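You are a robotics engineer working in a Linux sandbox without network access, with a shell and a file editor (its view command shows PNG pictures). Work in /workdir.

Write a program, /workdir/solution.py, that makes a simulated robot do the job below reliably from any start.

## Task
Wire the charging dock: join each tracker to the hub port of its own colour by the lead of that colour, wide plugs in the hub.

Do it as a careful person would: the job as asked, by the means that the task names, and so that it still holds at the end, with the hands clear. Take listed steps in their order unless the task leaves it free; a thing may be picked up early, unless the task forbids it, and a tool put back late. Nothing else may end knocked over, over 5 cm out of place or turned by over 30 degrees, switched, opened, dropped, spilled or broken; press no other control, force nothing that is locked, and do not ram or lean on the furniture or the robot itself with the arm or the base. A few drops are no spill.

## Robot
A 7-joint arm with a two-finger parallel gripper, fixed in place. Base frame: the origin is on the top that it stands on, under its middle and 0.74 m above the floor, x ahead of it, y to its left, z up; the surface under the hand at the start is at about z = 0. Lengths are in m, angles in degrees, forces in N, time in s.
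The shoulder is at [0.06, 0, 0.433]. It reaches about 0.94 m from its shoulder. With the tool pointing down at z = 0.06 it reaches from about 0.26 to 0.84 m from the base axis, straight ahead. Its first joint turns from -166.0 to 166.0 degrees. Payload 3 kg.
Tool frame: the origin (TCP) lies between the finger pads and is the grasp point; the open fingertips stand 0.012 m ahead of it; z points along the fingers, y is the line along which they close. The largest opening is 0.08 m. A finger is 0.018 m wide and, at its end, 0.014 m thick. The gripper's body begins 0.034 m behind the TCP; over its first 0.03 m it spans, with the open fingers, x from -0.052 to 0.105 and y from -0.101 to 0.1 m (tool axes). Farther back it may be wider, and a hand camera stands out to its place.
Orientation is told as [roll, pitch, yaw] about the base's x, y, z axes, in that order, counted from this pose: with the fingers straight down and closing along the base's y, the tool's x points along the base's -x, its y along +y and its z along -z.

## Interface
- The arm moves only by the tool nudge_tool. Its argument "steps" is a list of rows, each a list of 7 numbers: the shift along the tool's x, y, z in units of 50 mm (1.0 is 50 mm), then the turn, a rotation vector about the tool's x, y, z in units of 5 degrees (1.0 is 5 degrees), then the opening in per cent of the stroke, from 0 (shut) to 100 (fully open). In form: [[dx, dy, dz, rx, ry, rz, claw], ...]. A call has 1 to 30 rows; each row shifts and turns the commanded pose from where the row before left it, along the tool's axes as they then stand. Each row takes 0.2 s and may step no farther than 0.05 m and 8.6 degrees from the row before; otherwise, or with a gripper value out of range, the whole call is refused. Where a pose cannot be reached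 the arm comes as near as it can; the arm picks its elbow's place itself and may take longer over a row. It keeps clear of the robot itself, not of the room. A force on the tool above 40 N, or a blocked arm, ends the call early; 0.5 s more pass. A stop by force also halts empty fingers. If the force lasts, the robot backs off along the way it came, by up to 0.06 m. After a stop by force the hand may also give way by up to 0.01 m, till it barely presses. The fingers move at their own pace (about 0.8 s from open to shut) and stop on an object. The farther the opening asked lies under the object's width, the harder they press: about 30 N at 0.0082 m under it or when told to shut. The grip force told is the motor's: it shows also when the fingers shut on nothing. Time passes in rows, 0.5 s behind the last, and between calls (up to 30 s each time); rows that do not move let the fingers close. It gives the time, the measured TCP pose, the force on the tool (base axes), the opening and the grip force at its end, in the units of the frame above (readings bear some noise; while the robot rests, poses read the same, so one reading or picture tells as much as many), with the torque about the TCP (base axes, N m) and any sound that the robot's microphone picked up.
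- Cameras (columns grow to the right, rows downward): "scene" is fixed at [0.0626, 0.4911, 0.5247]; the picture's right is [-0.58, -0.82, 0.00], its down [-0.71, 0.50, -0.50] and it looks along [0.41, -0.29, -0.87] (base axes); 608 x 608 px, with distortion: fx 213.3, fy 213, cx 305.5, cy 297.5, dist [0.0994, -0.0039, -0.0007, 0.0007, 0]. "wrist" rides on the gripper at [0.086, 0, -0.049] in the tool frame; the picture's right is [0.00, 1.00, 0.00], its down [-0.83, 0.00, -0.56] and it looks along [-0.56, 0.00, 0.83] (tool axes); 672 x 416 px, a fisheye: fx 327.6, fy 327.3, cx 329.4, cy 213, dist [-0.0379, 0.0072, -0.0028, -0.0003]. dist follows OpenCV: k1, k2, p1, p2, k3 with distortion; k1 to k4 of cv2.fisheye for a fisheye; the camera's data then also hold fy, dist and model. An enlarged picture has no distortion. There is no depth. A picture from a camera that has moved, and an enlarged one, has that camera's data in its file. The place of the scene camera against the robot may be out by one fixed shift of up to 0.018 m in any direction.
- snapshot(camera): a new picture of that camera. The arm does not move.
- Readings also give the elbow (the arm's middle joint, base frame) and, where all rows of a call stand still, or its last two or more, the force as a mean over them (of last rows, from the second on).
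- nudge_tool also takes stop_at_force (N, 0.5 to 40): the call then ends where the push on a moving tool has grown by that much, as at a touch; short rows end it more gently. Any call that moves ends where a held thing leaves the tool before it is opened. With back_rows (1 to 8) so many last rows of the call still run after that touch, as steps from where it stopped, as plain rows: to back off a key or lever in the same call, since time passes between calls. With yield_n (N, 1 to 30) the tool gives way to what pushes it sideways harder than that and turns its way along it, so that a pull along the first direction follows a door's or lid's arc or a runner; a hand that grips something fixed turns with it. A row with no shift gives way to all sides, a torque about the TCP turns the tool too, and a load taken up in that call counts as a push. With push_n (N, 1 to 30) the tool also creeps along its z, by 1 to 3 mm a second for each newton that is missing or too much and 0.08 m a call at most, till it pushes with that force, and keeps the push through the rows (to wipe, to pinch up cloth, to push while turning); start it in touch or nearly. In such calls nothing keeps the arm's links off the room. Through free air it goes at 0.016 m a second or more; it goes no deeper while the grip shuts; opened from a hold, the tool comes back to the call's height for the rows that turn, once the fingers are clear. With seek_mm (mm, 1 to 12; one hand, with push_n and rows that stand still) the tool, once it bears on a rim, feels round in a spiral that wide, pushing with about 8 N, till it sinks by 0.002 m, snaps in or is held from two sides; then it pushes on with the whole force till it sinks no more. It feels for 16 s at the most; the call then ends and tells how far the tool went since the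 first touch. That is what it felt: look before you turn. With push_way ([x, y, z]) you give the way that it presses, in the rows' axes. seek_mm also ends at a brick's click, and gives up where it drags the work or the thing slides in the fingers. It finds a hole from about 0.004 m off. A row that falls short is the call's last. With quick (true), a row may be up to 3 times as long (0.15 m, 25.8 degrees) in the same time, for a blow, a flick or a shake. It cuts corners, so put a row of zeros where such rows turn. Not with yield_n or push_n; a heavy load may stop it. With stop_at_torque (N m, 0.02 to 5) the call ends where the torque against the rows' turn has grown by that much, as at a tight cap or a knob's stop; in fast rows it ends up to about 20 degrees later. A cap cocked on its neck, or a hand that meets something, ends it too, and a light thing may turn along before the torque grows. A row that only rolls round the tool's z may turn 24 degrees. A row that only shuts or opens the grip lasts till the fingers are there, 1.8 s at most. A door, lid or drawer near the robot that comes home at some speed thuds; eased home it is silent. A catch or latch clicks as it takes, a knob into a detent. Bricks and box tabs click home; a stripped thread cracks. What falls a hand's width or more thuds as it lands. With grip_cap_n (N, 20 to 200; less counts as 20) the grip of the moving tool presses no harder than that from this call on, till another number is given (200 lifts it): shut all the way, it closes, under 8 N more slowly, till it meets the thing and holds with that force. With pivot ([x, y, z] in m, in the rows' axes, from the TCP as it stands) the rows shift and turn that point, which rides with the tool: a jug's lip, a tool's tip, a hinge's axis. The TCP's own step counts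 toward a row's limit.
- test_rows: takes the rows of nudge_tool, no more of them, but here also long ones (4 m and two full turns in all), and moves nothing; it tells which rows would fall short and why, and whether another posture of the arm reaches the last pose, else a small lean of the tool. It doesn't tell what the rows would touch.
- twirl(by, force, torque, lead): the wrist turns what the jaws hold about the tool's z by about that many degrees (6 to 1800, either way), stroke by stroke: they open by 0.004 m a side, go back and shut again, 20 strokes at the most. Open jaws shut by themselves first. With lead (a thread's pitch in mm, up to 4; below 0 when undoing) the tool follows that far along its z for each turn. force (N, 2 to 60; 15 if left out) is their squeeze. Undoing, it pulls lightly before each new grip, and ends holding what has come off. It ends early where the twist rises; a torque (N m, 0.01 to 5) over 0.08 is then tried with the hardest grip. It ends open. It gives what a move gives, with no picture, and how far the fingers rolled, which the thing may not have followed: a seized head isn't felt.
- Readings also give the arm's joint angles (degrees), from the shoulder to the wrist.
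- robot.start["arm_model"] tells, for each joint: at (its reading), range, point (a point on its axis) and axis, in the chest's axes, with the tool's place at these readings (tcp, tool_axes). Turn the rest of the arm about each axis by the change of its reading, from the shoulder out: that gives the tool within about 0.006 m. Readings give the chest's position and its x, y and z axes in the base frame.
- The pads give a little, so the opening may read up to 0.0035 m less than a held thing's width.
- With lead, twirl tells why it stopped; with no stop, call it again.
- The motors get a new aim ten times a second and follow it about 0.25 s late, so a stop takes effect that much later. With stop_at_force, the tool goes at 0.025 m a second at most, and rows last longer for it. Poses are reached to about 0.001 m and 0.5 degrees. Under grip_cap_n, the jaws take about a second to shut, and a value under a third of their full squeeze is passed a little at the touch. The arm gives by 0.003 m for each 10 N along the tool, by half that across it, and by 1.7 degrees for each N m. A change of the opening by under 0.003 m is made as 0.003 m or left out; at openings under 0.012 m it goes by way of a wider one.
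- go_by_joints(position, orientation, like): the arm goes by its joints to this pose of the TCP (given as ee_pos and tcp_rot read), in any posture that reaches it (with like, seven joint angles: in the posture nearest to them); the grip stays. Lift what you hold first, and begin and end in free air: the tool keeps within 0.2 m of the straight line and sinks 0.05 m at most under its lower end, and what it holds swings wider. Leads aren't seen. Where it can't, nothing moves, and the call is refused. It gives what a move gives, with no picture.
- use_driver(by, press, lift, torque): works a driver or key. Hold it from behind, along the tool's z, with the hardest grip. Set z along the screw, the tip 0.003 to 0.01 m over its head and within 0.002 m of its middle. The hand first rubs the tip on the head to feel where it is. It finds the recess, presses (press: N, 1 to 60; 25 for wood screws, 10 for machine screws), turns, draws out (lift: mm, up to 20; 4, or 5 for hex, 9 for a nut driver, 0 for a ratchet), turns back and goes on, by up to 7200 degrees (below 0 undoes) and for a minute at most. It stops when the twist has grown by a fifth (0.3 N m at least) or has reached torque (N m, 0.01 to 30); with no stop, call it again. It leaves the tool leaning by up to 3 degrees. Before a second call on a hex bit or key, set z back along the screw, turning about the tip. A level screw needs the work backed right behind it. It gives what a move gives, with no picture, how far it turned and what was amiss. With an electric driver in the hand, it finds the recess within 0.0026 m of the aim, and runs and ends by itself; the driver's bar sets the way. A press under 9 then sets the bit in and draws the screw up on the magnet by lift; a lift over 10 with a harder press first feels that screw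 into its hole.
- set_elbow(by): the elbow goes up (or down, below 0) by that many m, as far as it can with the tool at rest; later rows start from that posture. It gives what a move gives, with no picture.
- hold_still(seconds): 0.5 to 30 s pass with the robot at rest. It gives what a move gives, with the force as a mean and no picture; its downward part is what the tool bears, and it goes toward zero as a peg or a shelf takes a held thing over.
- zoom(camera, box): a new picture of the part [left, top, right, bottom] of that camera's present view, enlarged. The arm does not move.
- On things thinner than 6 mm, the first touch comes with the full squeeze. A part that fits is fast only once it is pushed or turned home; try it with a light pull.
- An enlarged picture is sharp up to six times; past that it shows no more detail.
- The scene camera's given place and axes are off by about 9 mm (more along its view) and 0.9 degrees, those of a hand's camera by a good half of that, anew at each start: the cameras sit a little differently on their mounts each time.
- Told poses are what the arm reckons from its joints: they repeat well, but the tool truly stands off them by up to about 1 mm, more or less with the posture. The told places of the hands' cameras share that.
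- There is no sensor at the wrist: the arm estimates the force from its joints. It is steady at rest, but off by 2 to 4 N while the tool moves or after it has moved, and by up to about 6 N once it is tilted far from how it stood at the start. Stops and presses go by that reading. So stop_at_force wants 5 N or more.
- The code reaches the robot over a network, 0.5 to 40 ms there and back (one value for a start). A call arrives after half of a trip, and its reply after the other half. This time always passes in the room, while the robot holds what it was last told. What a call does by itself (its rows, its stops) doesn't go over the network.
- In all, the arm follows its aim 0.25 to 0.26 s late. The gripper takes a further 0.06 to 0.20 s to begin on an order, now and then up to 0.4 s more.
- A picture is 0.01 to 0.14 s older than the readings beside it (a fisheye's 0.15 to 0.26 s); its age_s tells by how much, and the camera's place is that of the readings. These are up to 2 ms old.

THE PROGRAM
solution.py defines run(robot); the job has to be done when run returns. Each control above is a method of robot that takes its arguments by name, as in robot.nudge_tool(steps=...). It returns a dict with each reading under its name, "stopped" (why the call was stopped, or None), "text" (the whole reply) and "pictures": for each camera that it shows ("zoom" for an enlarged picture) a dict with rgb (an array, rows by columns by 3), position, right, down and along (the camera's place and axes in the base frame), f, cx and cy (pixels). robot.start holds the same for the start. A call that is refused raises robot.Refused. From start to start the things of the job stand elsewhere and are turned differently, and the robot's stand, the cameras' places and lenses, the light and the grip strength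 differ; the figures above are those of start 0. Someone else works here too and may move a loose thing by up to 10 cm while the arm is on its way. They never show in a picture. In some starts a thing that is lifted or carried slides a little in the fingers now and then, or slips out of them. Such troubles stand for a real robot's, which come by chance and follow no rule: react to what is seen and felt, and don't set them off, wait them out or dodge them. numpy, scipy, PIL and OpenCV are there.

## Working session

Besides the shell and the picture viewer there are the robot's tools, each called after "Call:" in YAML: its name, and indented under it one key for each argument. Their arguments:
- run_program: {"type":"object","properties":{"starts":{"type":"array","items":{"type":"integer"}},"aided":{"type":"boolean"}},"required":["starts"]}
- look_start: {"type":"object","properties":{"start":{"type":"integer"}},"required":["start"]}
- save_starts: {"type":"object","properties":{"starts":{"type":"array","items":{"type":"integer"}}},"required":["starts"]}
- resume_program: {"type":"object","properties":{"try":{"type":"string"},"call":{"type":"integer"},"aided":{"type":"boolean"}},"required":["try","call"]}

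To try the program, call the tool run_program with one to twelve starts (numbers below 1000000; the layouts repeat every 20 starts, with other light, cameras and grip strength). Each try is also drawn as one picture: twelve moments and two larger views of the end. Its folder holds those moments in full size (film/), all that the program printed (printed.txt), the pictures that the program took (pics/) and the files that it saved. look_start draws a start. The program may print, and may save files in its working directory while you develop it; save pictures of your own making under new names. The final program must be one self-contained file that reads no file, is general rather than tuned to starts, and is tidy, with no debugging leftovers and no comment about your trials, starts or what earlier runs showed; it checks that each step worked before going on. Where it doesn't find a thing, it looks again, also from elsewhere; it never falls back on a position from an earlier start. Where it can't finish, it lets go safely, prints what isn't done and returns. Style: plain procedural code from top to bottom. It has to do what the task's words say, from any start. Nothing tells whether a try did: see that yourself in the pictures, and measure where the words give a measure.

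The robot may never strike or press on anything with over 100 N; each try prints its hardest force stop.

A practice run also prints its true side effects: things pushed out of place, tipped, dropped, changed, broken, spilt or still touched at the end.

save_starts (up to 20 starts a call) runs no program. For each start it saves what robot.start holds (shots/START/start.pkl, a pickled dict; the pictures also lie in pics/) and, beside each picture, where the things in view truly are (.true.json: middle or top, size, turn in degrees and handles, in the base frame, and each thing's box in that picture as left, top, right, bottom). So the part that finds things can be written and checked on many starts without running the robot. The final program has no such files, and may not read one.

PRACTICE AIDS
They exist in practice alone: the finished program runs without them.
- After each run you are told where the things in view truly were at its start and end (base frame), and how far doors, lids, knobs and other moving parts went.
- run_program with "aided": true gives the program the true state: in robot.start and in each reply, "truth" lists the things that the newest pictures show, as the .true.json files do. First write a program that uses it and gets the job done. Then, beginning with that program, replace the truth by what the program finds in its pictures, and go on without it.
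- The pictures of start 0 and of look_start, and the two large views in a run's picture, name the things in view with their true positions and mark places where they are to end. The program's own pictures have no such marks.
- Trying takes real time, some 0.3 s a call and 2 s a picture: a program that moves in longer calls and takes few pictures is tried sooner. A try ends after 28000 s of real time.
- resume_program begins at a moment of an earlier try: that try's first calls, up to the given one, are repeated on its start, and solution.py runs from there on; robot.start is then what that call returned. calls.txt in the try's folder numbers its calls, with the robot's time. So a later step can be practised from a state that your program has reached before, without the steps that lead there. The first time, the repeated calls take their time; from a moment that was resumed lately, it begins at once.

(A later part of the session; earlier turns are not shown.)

```bash
cd /workdir; ls; ls src dev; wc -l src/*; cat dev/mk.sh
```

```text
MUJOCO_LOG.TXT
__pycache__
dev
pics
runs
shots
solution.py
src
start0
dev:
a.png
b.png
ba0.py
ba1.py
cal.py
ci.py
cv.py
det.py
e1.py
e10.py
e2.py
e3.py
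e4.py
e5.py
e6.py
e7.py
e8.py
e9.py
ex1.py
fake.py
ff.py
first.py
fit.py
flat.py
fv.sh
gh.py
harness.py
hub.py
ih2.py
ih3.py
inhand.py
ins.py
ins2.py
ins3.py
lay.py
layouts.pkl
lib0.py
load.py
m_scene0.png
m_scene1.png
m_wrist0.png
m_wrist1.png
mk.sh
mont.py
mp.py
ops.py
ord.sh
ov.py
phys.py
pl0.py
pl1.py
rp.py
rs.sh
rv.sh
sec.py
show.py
src_013
src_014
src_015
src_017
src_018
src_019
src_022
src_023
src_024
src_025
stub.py
sv.py
t1.py
t10.py
t2.py
t3.py
t4.py
t5.py
t6.py
t7.py
t8.py
t9.py
top0.py
tr.py
tv0.py
tv1.py
x0.py
x1.py
x2.py
y0.py
y1.py
y2.py
y3.py
zm.py

src:
a_base.py
b_arm.py
c_dock.py
d_plugs.py
e_bench.py
f_grip.py
g_run.py
  155 src/a_base.py
  118 src/b_arm.py
  228 src/c_dock.py
  216 src/d_plugs.py
  249 src/e_bench.py
  251 src/f_grip.py
  427 src/g_run.py
 1644 total
#!/bin/bash
cd /workdir; cat src/[a-z]_*.py "$@" dev/harness.py > solution.py; python3 -m py_compile solution.py && wc -l solution.py
```

```bash
cd /workdir; cat src/a_base.py src/b_arm.py
```

```text
"""Wire the charging dock: each lead joins the hub port and the tracker of its colour."""
import functools
import itertools

import cv2
import numpy as np
from scipy import ndimage
from scipy.optimize import least_squares, linear_sum_assignment
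from scipy.spatial.transform import Rotation

UP = np.array([0.0, 0.0, 1.0])
COLOURS = ("red", "yellow", "green", "blue", "white")
HUES = {"red": 3.0, "yellow": 52.0, "green": 125.0, "blue": 217.0}

# The dock's build, in its own frame: x along it, y out of the ports' face, z up from the bench.
HUB_PITCH = 0.029
HUB_TOP = 0.0562
LABEL_WIDTH = 0.0222
TOP_LABEL_Y = (-0.0019, -0.0226)
FRONT_LABEL_Z = (0.0448, 0.0532)
PORT_Z = 0.034
RIMS = {"wide": (0.0139, 0.0063), "narrow": (0.0097, 0.0043)}
FIRST_TRACKER, TRACKER_PITCH = 0.118, 0.072

# The plugs' build: the body's width and thickness, the tip's lead on the body's middle, and where that middle rests.
BODY = {"wide": (0.0158, 0.009), "narrow": (0.0118, 0.009), "on edge": (0.009, 0.013)}
TIP = {"wide": 0.0225, "narrow": 0.020}
SHOULDER = -0.013
COLLAR_HOLD = SHOULDER - 0.0106
COLLAR_END = -0.0225
LYING_Z = 0.0045
SEATED_Y = 0.0147
CORD_LENGTH, CORD_STEP = 0.34, 0.004

# Held by more cord than this, a plug can only be dragged.
STIFF_CORD = 0.065

# Once the dock is measured, all places are told in its frame. WAY leads into the ports.
WAY = np.array([0.0, -1.0, 0.0])
WAY_YAW = -np.pi / 2
NOSE_UP = np.cross(WAY, UP)
CARRY_Z = 0.09
MAP_CORNER, MAP_CELL, MAP_SHAPE = np.array([-0.42, 0.0]), 0.001, (300, 840)

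# How much it matters to catch a bit of a loose cord, of a plug, or of a cord that is plugged in.
LOOSE, THICK, TIED = 0.24, 0.48, 0.6
MOST_TRIES, MOST_RESEATS, MOST_STEPS = 30, 9, 120

# The robot's build: the corner of the plate that it stands on, and its hand in the tool frame.
PLATE_CORNER = np.array([0.156, 0.221, 0.101])
FINGERTIP = 0.012
CAMERA_AT = np.array([0.0855, 0.0, -0.0495])
FINGER_THICKNESS = 0.014
TOOL_DOWN = np.diag([-1.0, 1.0, -1.0])


def unit(v):
    return v / (np.linalg.norm(v, axis=-1, keepdims=True) + 1e-12)


def spin(rotvec):
    return Rotation.from_rotvec(rotvec).as_matrix()


def heading(angle):
    return np.array([np.cos(angle), np.sin(angle), 0.0])


def angle_between(a, b):
    return np.degrees(np.linalg.norm(Rotation.from_matrix(a.T @ b).as_rotvec()))


# ---------------------------------------------------------------- cameras

def make_view(picture, mount=None):
    """A picture with its camera; mount holds the shift, turn and focal error found by calibration."""
    view = dict(picture)
    view["told_axes"] = Rotation.from_matrix(np.array([picture[k] for k in ("right", "down", "along")]).T).as_matrix()
    return mounted(view, np.zeros(7) if mount is None else mount)


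def mounted(view, mount):
    told = view["told_axes"]
    return dict(view, axes=told @ spin(mount[3:6]), centre=view["position"] + told @ mount[:3],
                focal=view["f"] * (1 + mount[6]))


def lens_radius(view, tangent):
    """Distance from the picture's middle, in focal lengths, of a ray that has this tangent."""
    k = view.get("dist")
    if k is None:
        return tangent
    if view["model"] == "fisheye":
        a = np.arctan(tangent)
        return a * np.polyval([k[3], k[2], k[1], k[0], 1.0], a * a)
    return tangent * np.polyval([k[1], k[0], 1.0], tangent * tangent)


def project(view, points):
    q = (points - view["centre"]) @ view["axes"]
    xy = q[..., :2] / np.maximum(q[..., 2:], 1e-3)
    if view.get("dist") is not None:
        r = np.linalg.norm(xy, axis=-1, keepdims=True) + 1e-9
        xy = xy * lens_radius(view, r) / r
    return xy * view["focal"] + [view["cx"], view["cy"]]


def rays(view, pixels):
    xy = (np.asarray(pixels, float) - [view["cx"], view["cy"]]) / view["focal"]
    if view.get("dist") is not None:
        tangents = np.tan(np.linspace(0, 1.3 if view["model"] == "fisheye" else 1.15, 400))
        r = np.linalg.norm(xy, axis=-1, keepdims=True) + 1e-9
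        xy = xy * np.interp(r, lens_radius(view, tangents), tangents) / r
    return np.concatenate([xy, np.ones_like(xy[..., :1])], -1) @ view["axes"].T


def on_level(view, pixels, z):
    d = rays(view, pixels)
    return view["centre"] + d * (z - view["centre"][2]) / np.minimum(d[..., 2:], -1e-3)


def in_picture(view, pixels, margin=4):
    rows, columns = view["rgb"].shape[:2]
    return (pixels.min(-1) > margin) & (pixels[..., 0] < columns - margin) & (pixels[..., 1] < rows - margin)


def sample(image, pixels):
    """The picture's values at pixels of any shape (..., 2)."""
    flat = pixels.reshape(-1, 2).astype(np.float32)
    padded = np.resize(flat, (len(flat) // 1024 + 1, 1024, 2))
    values = cv2.remap(image, padded[..., 0], padded[..., 1], cv2.INTER_LINEAR, borderMode=cv2.BORDER_REPLICATE)
    return values.reshape(-1, *image.shape[2:])[:len(flat)].reshape(pixels.shape[:-1] + image.shape[2:])


def balanced(rgb):
    """The picture without its colour cast, as floats. What was burnt out stays white."""
    image = rgb.astype(np.float32)
    some = image[::6, ::6].reshape(-1, 3)
    top = some.max(1)
    grey = some[(top > 50) & (top < 250) & (some.min(1) > 0.65 * top)]
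    if len(grey) > 50:
        cast = np.median(grey / grey.mean(1, keepdims=True), axis=0)
        image = np.minimum(image * (cast.max() / cast), 255)
    return image


def hue_and_strength(image):
    """The hue and saturation of a balanced picture. Yellow pales where red and green are both burnt out, so there it counts double."""
    hue, strength, value = cv2.split(cv2.cvtColor(image, cv2.COLOR_RGB2HSV))
    burnt = np.clip((image[..., :2].min(-1) - 240) / 12, 0, 1)
    return hue, np.maximum(strength, np.minimum(strength * (1 + burnt), 0.45)) * np.clip(value / 40, 0, 1)


def near_hue(hue, colour):
    return np.abs((hue - HUES[colour] + 180) % 360 - 180) < 24


# ---------------------------------------------------------------- the arm

def tool_axes(way, tilt, roll=0.0):
    """Fingers leaning by tilt degrees from straight down toward the level direction way, camera ahead, rolled about way."""
    t = np.radians(tilt)
    x, z = way * np.cos(t) + UP * np.sin(t), way * np.sin(t) - UP * np.cos(t)
    return spin(way * np.radians(roll)) @ np.array([x, np.cross(z, x), z]).T


def bearing(axes):
    """How far the hand is turned from facing along WAY. The wrist's end stops lie near half a turn."""
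    return np.arctan2(axes[0, 0], -axes[1, 0])


def tcp_of(tip, axes):
    """The TCP's place with the fingertips' middle at tip."""
    return tip - FINGERTIP * axes[:, 2]


def note(arm, reply):
    """Keep the readings of a reply, in the frame that the arm works in."""
    arm["reply"] = reply
    arm["pos"] = (np.array(reply["ee_pos"], float) - arm["origin"]) @ arm["frame"]
    arm["axes"] = arm["frame"].T @ Rotation.from_euler("xyz", reply["tcp_rot"], degrees=True).as_matrix() @ TOOL_DOWN
    arm["width"] = reply["gripper_width"]
    arm["popped"] |= "pop" in str(reply.get("heard", ""))
    arm["snapped"] |= "snap" in str(reply.get("heard", ""))
    if reply["stopped"] or "aim" not in arm:
        arm["aim"], arm["aim_axes"] = arm["pos"], arm["axes"]
    return reply


def work_from(arm, origin, frame):
    """Leave the base frame for one with this origin and these axes."""
    arm["aim"], arm["aim_axes"] = (arm["aim"] - origin) @ frame, frame.T @ arm["aim_axes"]
    arm["origin"], arm["frame"] = origin, frame
    note(arm, arm["reply"])


def leg(pos=None, axes=None, opening=None, step=0.045, rows=1):
    """One stretch of a move; what is left out stays as it is."""
    return pos, axes, opening, step, rows


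def rows_of(arm, legs, most_turn):
    """The rows that run these legs, and the commanded pose and opening after each."""
    rows, aims = [], []
    pos, axes, opening = arm["aim"], arm["aim_axes"], arm["opening"]
    for to, to_axes, to_opening, step, least in legs:
        to, to_axes = pos if to is None else to, axes if to_axes is None else to_axes
        opening = opening if to_opening is None else to_opening
        halfway = [((pos + to) / 2, tool_axes(WAY, 14))] if abs(bearing(to_axes) - bearing(axes)) > 3 else []
        for end, end_axes in halfway + [(to, to_axes)]:
            turn = Rotation.from_matrix(axes.T @ end_axes).as_rotvec()
            count = int(np.ceil(max(least, np.linalg.norm(end - pos) / step, np.degrees(np.linalg.norm(turn)) / most_turn)))
            shift = (end - pos) / count
            for _ in range(count):
                rows.append(np.r_[axes.T @ shift / 0.05, np.degrees(turn) / count / 5, opening / 0.0008].tolist())
                pos, axes = pos + shift, axes @ spin(turn / count)
                aims.append((pos, axes, opening))
    return rows, aims


def in_reach(arm, *poses):
    """Whether the arm could pass through these poses in turn."""
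    if any(abs(bearing(axes)) > 2.8 for _, axes in poses):
        return False
    rows, _ = rows_of(arm, [leg(pos, axes, step=1.0) for pos, axes in poses], 60)
    return "every row is in reach" in arm["robot"].test_rows(steps=rows)["text"]


def move(arm, *legs, **options):
    """Run the legs, in as few calls as may be. False where the arm was stopped."""
    rows, aims = rows_of(arm, legs, 8.3)
    for first in range(0, len(rows), 30):
        arm["aim"], arm["aim_axes"], arm["opening"] = aims[min(first + 30, len(rows)) - 1]
        if note(arm, arm["robot"].nudge_tool(steps=rows[first:first + 30], **options))["stopped"]:
            return False
    return True


def fly(arm, *legs):
    """A move that ends in free air, where the measured pose has to agree with the commanded one."""
    done = move(arm, *legs)
    arrived = np.linalg.norm(arm["pos"] - arm["aim"]) < 0.004 and angle_between(arm["axes"], arm["aim_axes"]) < 2.5
    share = 0.6 if arrived else 1.0
    arm["aim"] = arm["aim"] + share * (arm["pos"] - arm["aim"])
    arm["aim_axes"] = arm["aim_axes"] @ spin(share * Rotation.from_matrix(arm["aim_axes"].T @ arm["axes"]).as_rotvec())
    return done and arrived


def above(pos, z=CARRY_Z):
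    return np.array([pos[0], pos[1], z])


def rise(arm):
    """The legs, if any, that bring the hand straight up to where it may travel."""
    return [leg(above(arm["aim"]), step=0.025)] if arm["aim"][2] < CARRY_Z - 0.01 else []


def look(arm, size=None, middle=(330, 208)):
    """A picture from the hand: the whole of it, or a square of that size enlarged."""
    if size is None:
        picture = arm["robot"].snapshot(camera="wrist")["pictures"]["wrist"]
    else:
        left, top = int(np.clip(middle[0] - size / 2, 0, 672 - size)), int(np.clip(middle[1] - size / 2, 0, 416 - size))
        picture = arm["robot"].zoom(camera="wrist", box=[left, top, left + size, top + size])["pictures"]["zoom"]
    view = make_view(picture, arm["mount"])
    return dict(view, centre=(view["centre"] - arm["origin"]) @ arm["frame"], axes=arm["frame"].T @ view["axes"],
                tool=arm["pos"], tool_axes=arm["axes"])


def camera_to(arm, place, way, tilt):
    """Bring the hand's camera to that place and let the arm come to rest."""
    axes = tool_axes(way, tilt)
    return fly(arm, *rise(arm), leg(place - axes @ CAMERA_AT, axes), leg())
```

```bash
cd /workdir; cat src/g_run.py
```

```text
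# ---------------------------------------------------------------- handling plugs

def lift_off(arm, place):
    """Lift the open fingers straight up from a place. Once past the ports they open wide, so that nothing stays hooked."""
    fly(arm, leg(place), leg(place + 0.014 * UP, step=0.007), leg(above(place, max(place[2] + 0.014, 0.065)), step=0.025),
        leg(above(place), opening=max(arm["opening"], 0.026), step=0.013))


def let_go(arm, least=0.012):
    """Open just enough, draw back from the plug's shoulder, and lift the fingers."""
    move(arm, leg(opening=max(arm["width"] + 0.004, least)))
    lift_off(arm, arm["aim"] - 0.002 * unit(arm["aim_axes"][:, 0] * (1, 1, 0)))


def come_down(arm, tip, axes, opening=None):
    """Lower the fingertips to a place, feeling the way over the last part. Gives the height by which they fell short."""
    place = tcp_of(tip, axes)
    hover = above(place, CARRY_Z if beyond_the_dock(tip, axes) else max(0.057, place[2] + 0.025))
    if not fly(arm, *rise(arm), leg(above(place), axes, opening, step=0.035), leg(hover, step=0.02)):
        return np.inf
    move(arm, leg(place, step=0.005), stop_at_force=7)
    miss = arm["pos"] - place
    return miss[2] if np.linalg.norm(miss[:2]) < 0.003 else np.inf


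def holds_as_meant(arm, bench, plug, hold):
    """Whether the fingers' width is that of the part that they were to close on, with nothing caught beside it."""
    widths = [BODY[kind][0] for kind in missing(bench, plug["colour"])]
    spans = {"body": [(width - 0.0018, width + 0.0004) for width in widths], "collar": [(0.0035, 0.0062)],
             "any": [(0.0004, width + 0.0004) for width in widths], "cord": [(0.0004, 0.003)]}
    return any(least < arm["width"] < most for least, most in spans.get(hold, ()))


def roll_flat(arm, grip):
    """Roll a plug off its edge and into the gap between the fingers, where its cord can't twist it back.

    The higher finger's edge stands on the plug and draws it aside and down, till the lower finger is on the bench."""
    level, heel = tool_axes(heading(grip["yaw"]), grip["tilt"]), 0.009 * np.sin(np.radians(grip["tilt"]))
    top = arm["aim"] + FINGERTIP * arm["aim_axes"][:, 2] - 0.002 * UP
    low = above(top + grip["draw"], heel + (grip["opening"] / 2 + FINGER_THICKNESS) * np.sin(np.radians(abs(grip["roll"]))) - 0.0023)
    move(arm, *[leg(tcp_of(tip, grip["axes"]), grip["axes"], step=0.002) for tip in (top, top + grip["draw"] / 2, low)],
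         leg(tcp_of(above(low, heel - 0.0008), level), level, rows=4), stop_at_force=22)


def pat_flat(arm):
    """Press the plug between the open fingers onto the bench. A bend in its cord may hold it up askew, so that it jams in a grip."""
    low = arm["aim"]
    move(arm, leg(low + 0.02 * UP, step=0.007), leg(opening=0.005))
    move(arm, leg(low + 0.003 * UP, step=0.003), stop_at_force=14)
    print("pat", round((arm["pos"] - low)[2] * 1000, 1))  #dbg


def take(arm, bench, plug, grip):
    """Close the fingers on a plug and draw it clear. False, with the hand up again, where they hold nothing or too much."""
    left = come_down(arm, grip["tip"] + grip["run-in"], grip["axes"], grip["opening"])
    sweeps = np.linalg.norm(grip["run-in"]) > 0.005
    if left < (0.016 if grip["hold"] == "rolling" else (0.002 if sweeps else 0.0045) * (1 if bench["tries"][port_of(plug)] < 4 else 3)):
        if grip["hold"] == "rolling":
            roll_flat(arm, grip)
        elif grip["run-in"].any():
            move(arm, leg(tcp_of(grip["tip"], grip["axes"]) + UP * max(left, 0), grip["axes"], step=0.005), stop_at_force=10)
        move(arm, leg(opening=0))
        grip["tip"] = arm["pos"] + FINGERTIP * arm["axes"][:, 2]
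        if grip["hold"] in ("body", "any") and abs(arm["width"] - 0.0084) < 0.0006:
            plug["on edge"], grip["hold"] = True, "any"
            bench["on edge"].add(port_of(plug))
        if grip["hold"] == "rolling" and holds_as_meant(arm, bench, plug, "body"):
            grip["hold"] = "body"
        if holds_as_meant(arm, bench, plug, grip["hold"]):
            if move(arm, *[leg(arm["aim"] + shift, step=0.005) for shift in grip["way out"]], stop_at_force=10):
                return True
        print("take failed", round(left * 1000, 1), arm["width"])  #dbg
        jammed = grip["hold"] == "body" and 0 < arm["width"] - BODY[plug["kind"]][0] < 0.004
        move(arm, leg(opening=max(grip["opening"], arm["width"] + 0.004)))
        if jammed:
            pat_flat(arm)
    else: print("take failed", round(left * 1000, 1))  #dbg
    lift_off(arm, arm["aim"])
    return False


def free_spots(arm, bench, plug, grip):
    """Poses (x, y, yaw) for laying a plug down, the best first: clear of other leads, and where its own cord lets it lie.

    The plug stays on its side of its mate, as each crossing of the two twists the cord."""
    colour, side = plug["colour"], bench["curl"] * (1 if plug["kind"] == "wide" else -1)
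    ends = seats(bench, colour) + [other["pose"][0] for other in bench["plugs"] if other["colour"] == colour]
    end = ends[0] if ends else plug["pose"][0] - 0.06 * side
    if side * (plug["pose"][0] - end) < -0.03:
        side = -side
    if bench["waiting"] == mate_of(port_of(plug)):
        end = bench["ports"][bench["waiting"]]
    used = max(grip["cord"], 0.03)
    tries = bench["tries"][port_of(plug)]
    chance = np.random.default_rng(tries)
    places = [(x, y) for x in np.arange(-0.26, 0.255, 0.015) for y in (0.06, 0.08, 0.10, 0.12, 0.145, 0.17) if -0.13 < side * (x - end) < 0.22]
    spots = []
    for (x, y), price in zip(places, crowding(bench, colour, places)):
        gap = side * (x - end)
        price += 0.6 * (tries > 1) * chance.random() + 6 * np.linalg.norm(plug["pose"][:2] - (x, y)) + 3 * abs(x - bench["ports"][port_of(plug)]) \
            + 3 * np.exp(-(gap / 0.04) ** 2) + np.interp(gap, (-0.13, 0.05), (5, 0))
        if y < 0.1 and (plug["on edge"] or bench["waiting"] and abs(x) < 3 * HUB_PITCH):
            price += 3
        splay = np.arctan2(x - end - 0.06 * side, 0.13)
        for turn in np.arange(-3, 4) * 0.3:
            behind = np.array([x, y, 0]) + (COLLAR_END - used) * heading(WAY_YAW + turn)
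            spare = slack(bench, colour, behind, used)
            bend = np.arccos(heading(WAY_YAW + turn) @ unit(behind - (end, 0.067, 0)))
            strain = 25 * max(0.08 - spare + 0.03 * (bend - np.sin(bend)), 0)
            if behind[1] < 0.24 and spare > 0:
                spots.append((price + abs(turn - splay) + 0.5 * abs(turn) + strain, x, y, WAY_YAW + turn))
    return [spot[1:] for spot in sorted(spots)]


def lay_off(arm, bench, plug, opening):
    """Let go of a plug that was moved on the bench, and enter it as the one to go on with."""
    let_go(arm, opening)
    bench["plugs"].append(plug)
    bench["moved"] = port_of(plug)


def put_down(arm, bench, plug, grip):
    """Lay the held plug on a free part of the bench. One that dangles by its cord is turned only once it is there."""
    height = max(grip["tip"][2] - plug["pose"][2] + LYING_Z, 0)
    askew = plug["pose"][3] - grip["yaw"]
    if grip["hold"] == "cord":
        reach = spin(-grip["yaw"] * UP) @ (plug["pose"][:3] - grip["tip"])
    else:
        askew = np.pi * round(askew / np.pi)
        reach = -grip["place"] * heading(askew)
    tip, axes = above(arm["aim"] + FINGERTIP * arm["aim_axes"][:, 2], height), arm["aim_axes"]
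    refused = set()
    for x, y, yaw in free_spots(arm, bench, plug, grip):
        to = above(np.array([x, y, 0]) - spin((yaw - askew) * UP) @ reach, height)
        to_axes = tool_axes(heading(yaw - askew), grip["tilt"], grip["roll"] * (grip["hold"] != "body"))
        if yaw in refused or not hand_clear(arm, bench, to, to_axes, 0.022):
            continue
        if in_reach(arm, (above(arm["aim"]), arm["aim_axes"]), (above(to), to_axes), (tcp_of(to, to_axes), to_axes)):
            plug = dict(plug, pose=np.array([x, y, LYING_Z, yaw, 0]))
            tip, axes = to, to_axes
            break
        refused.add(yaw)
    print("put down", (plug["pose"][:2] * 1000).round(), round((np.degrees(plug["pose"][3]) + 270) % 360 - 180))  #dbg
    if grip["hold"] == "cord":
        fly(arm, *rise(arm), leg(above(tip), step=0.02))
    come_down(arm, tip, axes)
    lay_off(arm, bench, plug, 0.012 if grip["hold"] == "cord" else 0.022)


def carry(arm, bench, to, axes):
    """Lift the held plug and bring the hand to a pose. Past seated leads it goes nose first, so that they slide off its cord."""
    start = above(arm["aim"])
    slanted = spin(UP * np.sign(to[0] - start[0])) @ axes
    by_way_of = [(start + 0.25 * (to - start), slanted), (to, slanted)]
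    if len(bench["seated"]) < 2 or abs(to[0] - start[0]) < 0.08 \
            or not in_reach(arm, (start, arm["aim_axes"]), *by_way_of, (to, axes)):
        by_way_of = []
    return fly(arm, leg(start, step=0.02), *[leg(*pose, step=0.03) for pose in by_way_of], leg(to, axes, step=0.03), leg())


def see_in_hand(arm, bench, plug, expected, doubted):
    """The kind and pose of the held plug, which should be near the expected pose. None where no picture shows it.

    It is taken to lie level, unless that is doubted or the picture plainly tells otherwise."""
    view = look(arm, 200, (330, 290))
    white = plug["colour"] == "white"
    sights = [(view, lead_evidence(view, 0.085)["light" if white else plug["colour"]])]
    plainly = 0 if doubted else 0.07 if not white else 0.12 if arm["width"] < 0.009 else 0.3
    fits = []
    for kind in missing(bench, plug["colour"]):
        if arm["width"] < 0.009 or abs(arm["width"] - BODY[kind][0]) < 0.002:
            outline = plug_outline(*BODY[kind], 0.0004 * (arm["width"] > 0.009))
            gaps = (0.002, 0.001, 0.0005, 0.0003)
            score, level = fit_plug(sights, outline, expected, level_play(0.0015, 0.005, 0.05), gaps, 0.002, white)
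            free_score, free = fit_plug(sights, outline, level, np.diag([0.001, 0.004, 0.004, 0.04, 0.15]), gaps, 0.004, white)
            print("in hand", kind, round(score, 2), ((level - expected) * 1000).round(1), round(free_score, 2), ((free - expected) * 1000).round(1))  #dbg
            fits.append((free_score, kind, free) if free_score > score + plainly else (score, kind, level))
    score, kind, pose = max(fits, key=lambda fit: fit[0], default=(0, None, None))
    steepest = 0.5 if score > 0.78 or bench["tries"][port_of(plug)] > 3 else 0.3
    return (kind, pose) if score > 0.6 and abs(pose[4]) < steepest else None


def line_up(arm, bench, port, pose):
    """The tool's place and axes with the held plug home in the port, and the plug's middle from the TCP then.

    The nose is set a little high, as it dips under the push, or as nearly so as the hand has room for. None where it has none."""
    for pitch in (0.04, 0, *np.clip(pose[4], (-0.05, -0.1), (0.07, 0.1))):
        turn = plug_frames(np.r_[0, 0, 0, WAY_YAW, pitch]).T @ plug_frames(pose)
        offset, axes = turn @ (pose[:3] - arm["pos"]), turn @ arm["axes"]
        home = np.array([bench["ports"][port], SEATED_Y, PORT_Z - pitch * SEATED_Y]) - offset
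        if hand_clear(arm, bench, home + FINGERTIP * axes[:, 2], axes, arm["width"]):
            return home, axes, offset
    return None


def collar_grip(arm, bench, pose):
    """The grip on the collar of a plug that sits in its port at this pose, with the fingers as upright as there is room for."""
    way = heading(pose[3])
    tip = pose[:3] + COLLAR_HOLD * way - 0.008 * UP
    tilt = next((tilt for tilt in (5, 11, 17) if hand_clear(arm, bench, tip + 0.008 * WAY, tool_axes(WAY, tilt - 3), 0.005)), 23)
    return {"hold": "collar", "place": COLLAR_HOLD, "tilt": tilt, "roll": 0, "yaw": pose[3], "axes": tool_axes(way, tilt),
            "opening": 0.015, "tip": tip, "run-in": -0.002 * way, "cord": 0.0, "way out": []}


def press(arm, travel=0.017):
    """Press the held plug into its port, hard, and ease off again.

    The hand is led a little down and nose up, against the way in which the arm gives."""
    onward = leg(arm["aim"] + travel * (WAY - 0.12 * UP), spin(3 * travel * NOSE_UP) @ arm["aim_axes"], step=0.003)
    still_pushing = move(arm, onward, stop_at_force=34)
    print("press", arm["snapped"], still_pushing, arm["width"], arm["reply"]["force"])  #dbg
    if still_pushing:
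        move(arm, leg(arm["pos"], arm["axes"]))


def push_home(arm, bench, plug, hold, home, unsure):
    """From just before the port, press the plug in; home is where the TCP would then be. Where it doesn't snap, press on its shoulder.

    Where its line is unsure it feels for the port first. One that doesn't sink then may yet sit in a stiff port's mouth.
    Tells whether the plug went in."""
    farthest, axes = TIP[plug["kind"]] - SEATED_Y - 0.002, arm["aim_axes"]
    arm["snapped"] = False
    if unsure:
        move(arm, leg(rows=3), push_n=25, seek_mm=3.5, push_way=(axes.T @ WAY).tolist())
        arm["aim"], arm["aim_axes"] = arm["pos"], arm["axes"]
        short = arm["pos"][1] - home[1]
        print("seek", "snap" * arm["snapped"], round(short * 1000, 1), arm["reply"].get("the tool went since the first touch"))  #dbg
        if short < -0.005 or abs(arm["pos"][0] - home[0]) > 0.0045 and not arm["snapped"]:
            return False
        if arm["snapped"]:
            return True
        if short > farthest - 0.0005:
            move(arm, leg(home - short * WAY, axes, step=0.001))
    press(arm, arm["aim"][1] - home[1] + (0.006 if hold == "body" else 0.012))
    if arm["snapped"]:
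        return True
    short = arm["pos"][1] - home[1] + 0.0005
    print("short", round(short * 1000, 1))  #dbg
    if not -0.005 < short < farthest:
        return False
    if hold == "body":
        grip = collar_grip(arm, bench, home_pose(bench, port_of(plug)) + (0, farthest, 0, 0, 0))
        move(arm, leg(opening=arm["width"] + 0.004))
        move(arm, leg(tcp_of(grip["tip"], grip["axes"]), grip["axes"], step=0.007), leg(rows=2), leg(opening=0))
    if holds_as_meant(arm, bench, plug, "collar"):
        press(arm)
    return True


def plug_in(arm, bench, plug, grip):
    """Carry the held plug to its port, push it home, let go and look. False, still holding it, where it didn't go in."""
    axes = carry_axes(grip)
    home = tcp_of(seated_tip(bench, plug, grip), axes)
    if not carry(arm, bench, above(home - 0.04 * WAY), axes):
        return False
    offset = home_pose(bench, port_of(plug))[:3] - home
    for attempt in range(3):
        seen = holds_as_meant(arm, bench, plug, grip["hold"]) and see_in_hand(arm, bench, plug, np.r_[arm["pos"] + offset, WAY_YAW, 0], attempt == 1)
        if not seen:
            plug["on edge"] = grip["hold"] == "collar"
            return False
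        plug["kind"], pose = seen
        lined_up = line_up(arm, bench, port_of(plug), pose)
        if not lined_up:
            return False
        home, axes, offset = lined_up
        before = home - WAY * (TIP[plug["kind"]] - SEATED_Y + 0.0025)
        if fly(arm, leg(before - 0.006 * WAY + 0.02 * UP, axes, step=0.02), leg(before - 0.004 * WAY, step=0.008), leg(before)) \
                and push_home(arm, bench, plug, grip["hold"], home, attempt > 0 or abs(pose[4]) > 0.03):
            let_go(arm)
            bench["limits"][port_of(plug)], bench["missed"][port_of(plug)] = 0.0, []
            confirm_seat(arm, bench, port_of(plug))
            return True
        fly(arm, leg(before - 0.004 * WAY, axes, step=0.006), leg(above(home - 0.04 * WAY), step=0.02), leg())
    return False


def deliver(arm, bench, plug, grip):
    """Bring the held plug into its port if it is held for that, else to a better place on the bench."""
    bench["plugs"] = [other for other in bench["plugs"] if port_of(other) != port_of(plug)]
    if grip["cord"] > STIFF_CORD:
        lay_off(arm, bench, plug, 0.012)
        return
    if grip["hold"] in ("body", "collar") and not bench["waiting"]:
        if plug_in(arm, bench, plug, grip):
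            return
        bench["missed"][port_of(plug)].append(grip)
    if arm["width"] > 0.0004:
        put_down(arm, bench, plug, grip)
    else:
        let_go(arm)


def handle(arm, bench, port, plug):
    """One try at a loose plug. One that doesn't show, or shows badly, may be in its port after all; else it is sought along its cord."""
    bench["tries"][port] += 1
    bench["moved"] = None
    at_port = plug is None or (plug["score"] < 0.7 and np.linalg.norm((plug["pose"] - home_pose(bench, port))[:2]) < 0.025)
    if at_port and bench["tries"][port] > 1:
        look_at_seat(arm, bench, port)
        if port in bench["seated"]:
            return
    missed = bench["missed"][port]
    doubtful = plug is None or (len(missed) % 2 and (plug["score"] < 0.6 or missed[-2:] == [None, None]))
    seen = guess_plug(arm, bench, port) if doubtful else inspect(arm, bench, plug)
    if not seen:
        missed.append(None)
        return
    plug, view, evidence = seen
    plug["on edge"] |= port in bench["on edge"] and 0 < plug["score"] < 0.86
    bench["on edge"].discard(port)
    print("=====", plug["colour"], plug["kind"], round(plug["score"], 2), (plug["pose"][:2] * 1000).round(1), round((np.degrees(plug["pose"][3]) + 270) % 360 - 180), plug["on edge"], round(plug["wideness"], 2))  #dbg
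    grip = plan_grip(arm, bench, plug, view, evidence)
    if grip and grip["hold"] == "cord":
        follow_arch(arm, bench, plug, grip, view)
    if grip and take(arm, bench, plug, grip):
        missed.clear()
        deliver(arm, bench, plug, grip)
    else:
        missed.append(grip)
        bench["moved"] = port if grip and grip["hold"] == "rolling" else None


def make_room(arm, bench, plug, other):
    """Lay another plug aside, so that this one can go next."""
    bench["waiting"] = port_of(plug)
    handle(arm, bench, port_of(other), other)
    bench["waiting"], bench["moved"] = None, port_of(plug)


def reseat(arm, bench, port):
    """One try at a plug that isn't known to be home: press it in, or on every third try draw it out and plug it in anew.

    Where the fingers missed it, it may droop from its port; then it is taken lower down and laid on the bench."""
    pose = look_at_seat(arm, bench, port)
    bench["reseated"][port] += 1
    if port not in bench["proud"]:
        return
    print("=====", *port, "proud")  #dbg
    bench["seated"].remove(port)
    droop = 0.008 * (len(bench["missed"][port]) % 3)
    plug = {"colour": port[0], "kind": port[1], "pose": pose - (0, 0, droop, 0, 0), "score": 1.0, "on edge": False, "wideness": 0.0}
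    grip = collar_grip(arm, bench, plug["pose"])
    arm["snapped"] = False
    if take(arm, bench, plug, grip):
        bench["missed"][port] = []
        straight = above(np.array([bench["ports"][port], arm["aim"][1]]), arm["aim"][2])
        move(arm, leg(straight, tool_axes(WAY, grip["tilt"]), step=0.003))
        if droop or bench["reseated"][port] % 3 == 0:
            bench["proud"].remove(port)
            fly(arm, leg(arm["aim"] - 0.02 * WAY, step=0.005))
            deliver(arm, bench, plug, dict(grip, hold="any") if droop else grip)
            return
        press(arm)
        let_go(arm)
    else:
        bench["missed"][port].append(grip)
    confirm_seat(arm, bench, port)


def find_ports(arm):
    """The ports' places, measured anew where the first pictures of the dock don't agree."""
    for afresh in (False, True, True):
        hub = search_hub(arm, afresh)
        ports = hub and measure_dock(arm, hub)
        if ports:
            return ports
    return None


def first_look(arm, ports):
    """What is known of the bench after one look over it. Curl tells on which side of the narrow plugs the wide ones lie."""
    bench = {"ports": ports, "seated": set(), "proud": set(), "on edge": set(), "plugs": [], "moved": None, "waiting": None,
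             "limits": dict.fromkeys(ports, 0.0), "tries": dict.fromkeys(ports, 0), "reseated": dict.fromkeys(ports, 0),
             "missed": {port: [] for port in ports}, "map": {colour: np.zeros(MAP_SHAPE, np.float32) for colour in COLOURS}}
    survey(arm, bench)
    places = {port_of(plug): plug["pose"][0] for plug in bench["plugs"]}
    gaps = [x - places.get(mate_of(port), x) for port, x in places.items() if port[1] == "wide"]
    overlaps = {(upper, plug["colour"]) for plug in bench["plugs"] for upper in HUES
                if upper != plug["colour"] and overlap(bench, plug, upper) > 0}
    middles = {colour: np.mean([x for port, x in places.items() if port[0] == colour] or [np.inf]) for colour in COLOURS}
    return dict(bench, curl=1 if sum(gaps) >= 0 else -1, overlaps=overlaps, middles=middles)


def run(robot):
    arm = {"robot": robot, "mount": np.zeros(7), "opening": 0.08, "origin": np.zeros(3), "frame": np.eye(3),
           "popped": False, "snapped": False}
    note(arm, robot.start)
    ports = find_ports(arm)
    if ports is None:
        print("Not done: the dock's ports were not found, so no lead is plugged in.")
        return
    print(ports)  #dbg
    arm["opening"] = 0.022
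    bench = first_look(arm, ports)
    surveys, checked = 0, False
    for _ in range(MOST_STEPS):
        proud = [port for port in sorted(bench["proud"]) if bench["reseated"][port] < MOST_RESEATS]
        lost = [port for port in lost_ports(bench) if bench["tries"][port] < MOST_TRIES]
        plug = next_plug(bench)
        if arm["popped"] or not (plug or proud or checked):
            check_seats(arm, bench)
            checked = True
        elif lost and surveys < (1 if plug else 2):
            survey(arm, bench, closely=surveys > 0)
            surveys += 1
        elif proud or plug or lost:
            seated = len(bench["seated"])
            if proud:
                reseat(arm, bench, proud[0])
            elif plug and in_the_way(bench, plug):
                make_room(arm, bench, plug, in_the_way(bench, plug))
            else:
                handle(arm, bench, port_of(plug) if plug else min(lost, key=bench["tries"].get), plug)
            checked = False
            if len(bench["seated"]) != seated or not bench["plugs"]:
                surveys = 0
        else:
            break
        if arm["reply"]["t"] > LIMIT: break  #dbg
    fly(arm, *rise(arm), leg(np.array([0.0, 0.15, 0.18]), tool_axes(WAY, 30)))
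    look(arm)  #dbg
    left = [f"{kind} {colour}" for colour, kind in ports if (colour, kind) not in bench["seated"] - bench["proud"]]
    print("Not done: these plugs are not in their ports: " + ", ".join(left) if left else "All five leads are plugged in.")
LIMIT = 1000  #dbg
```

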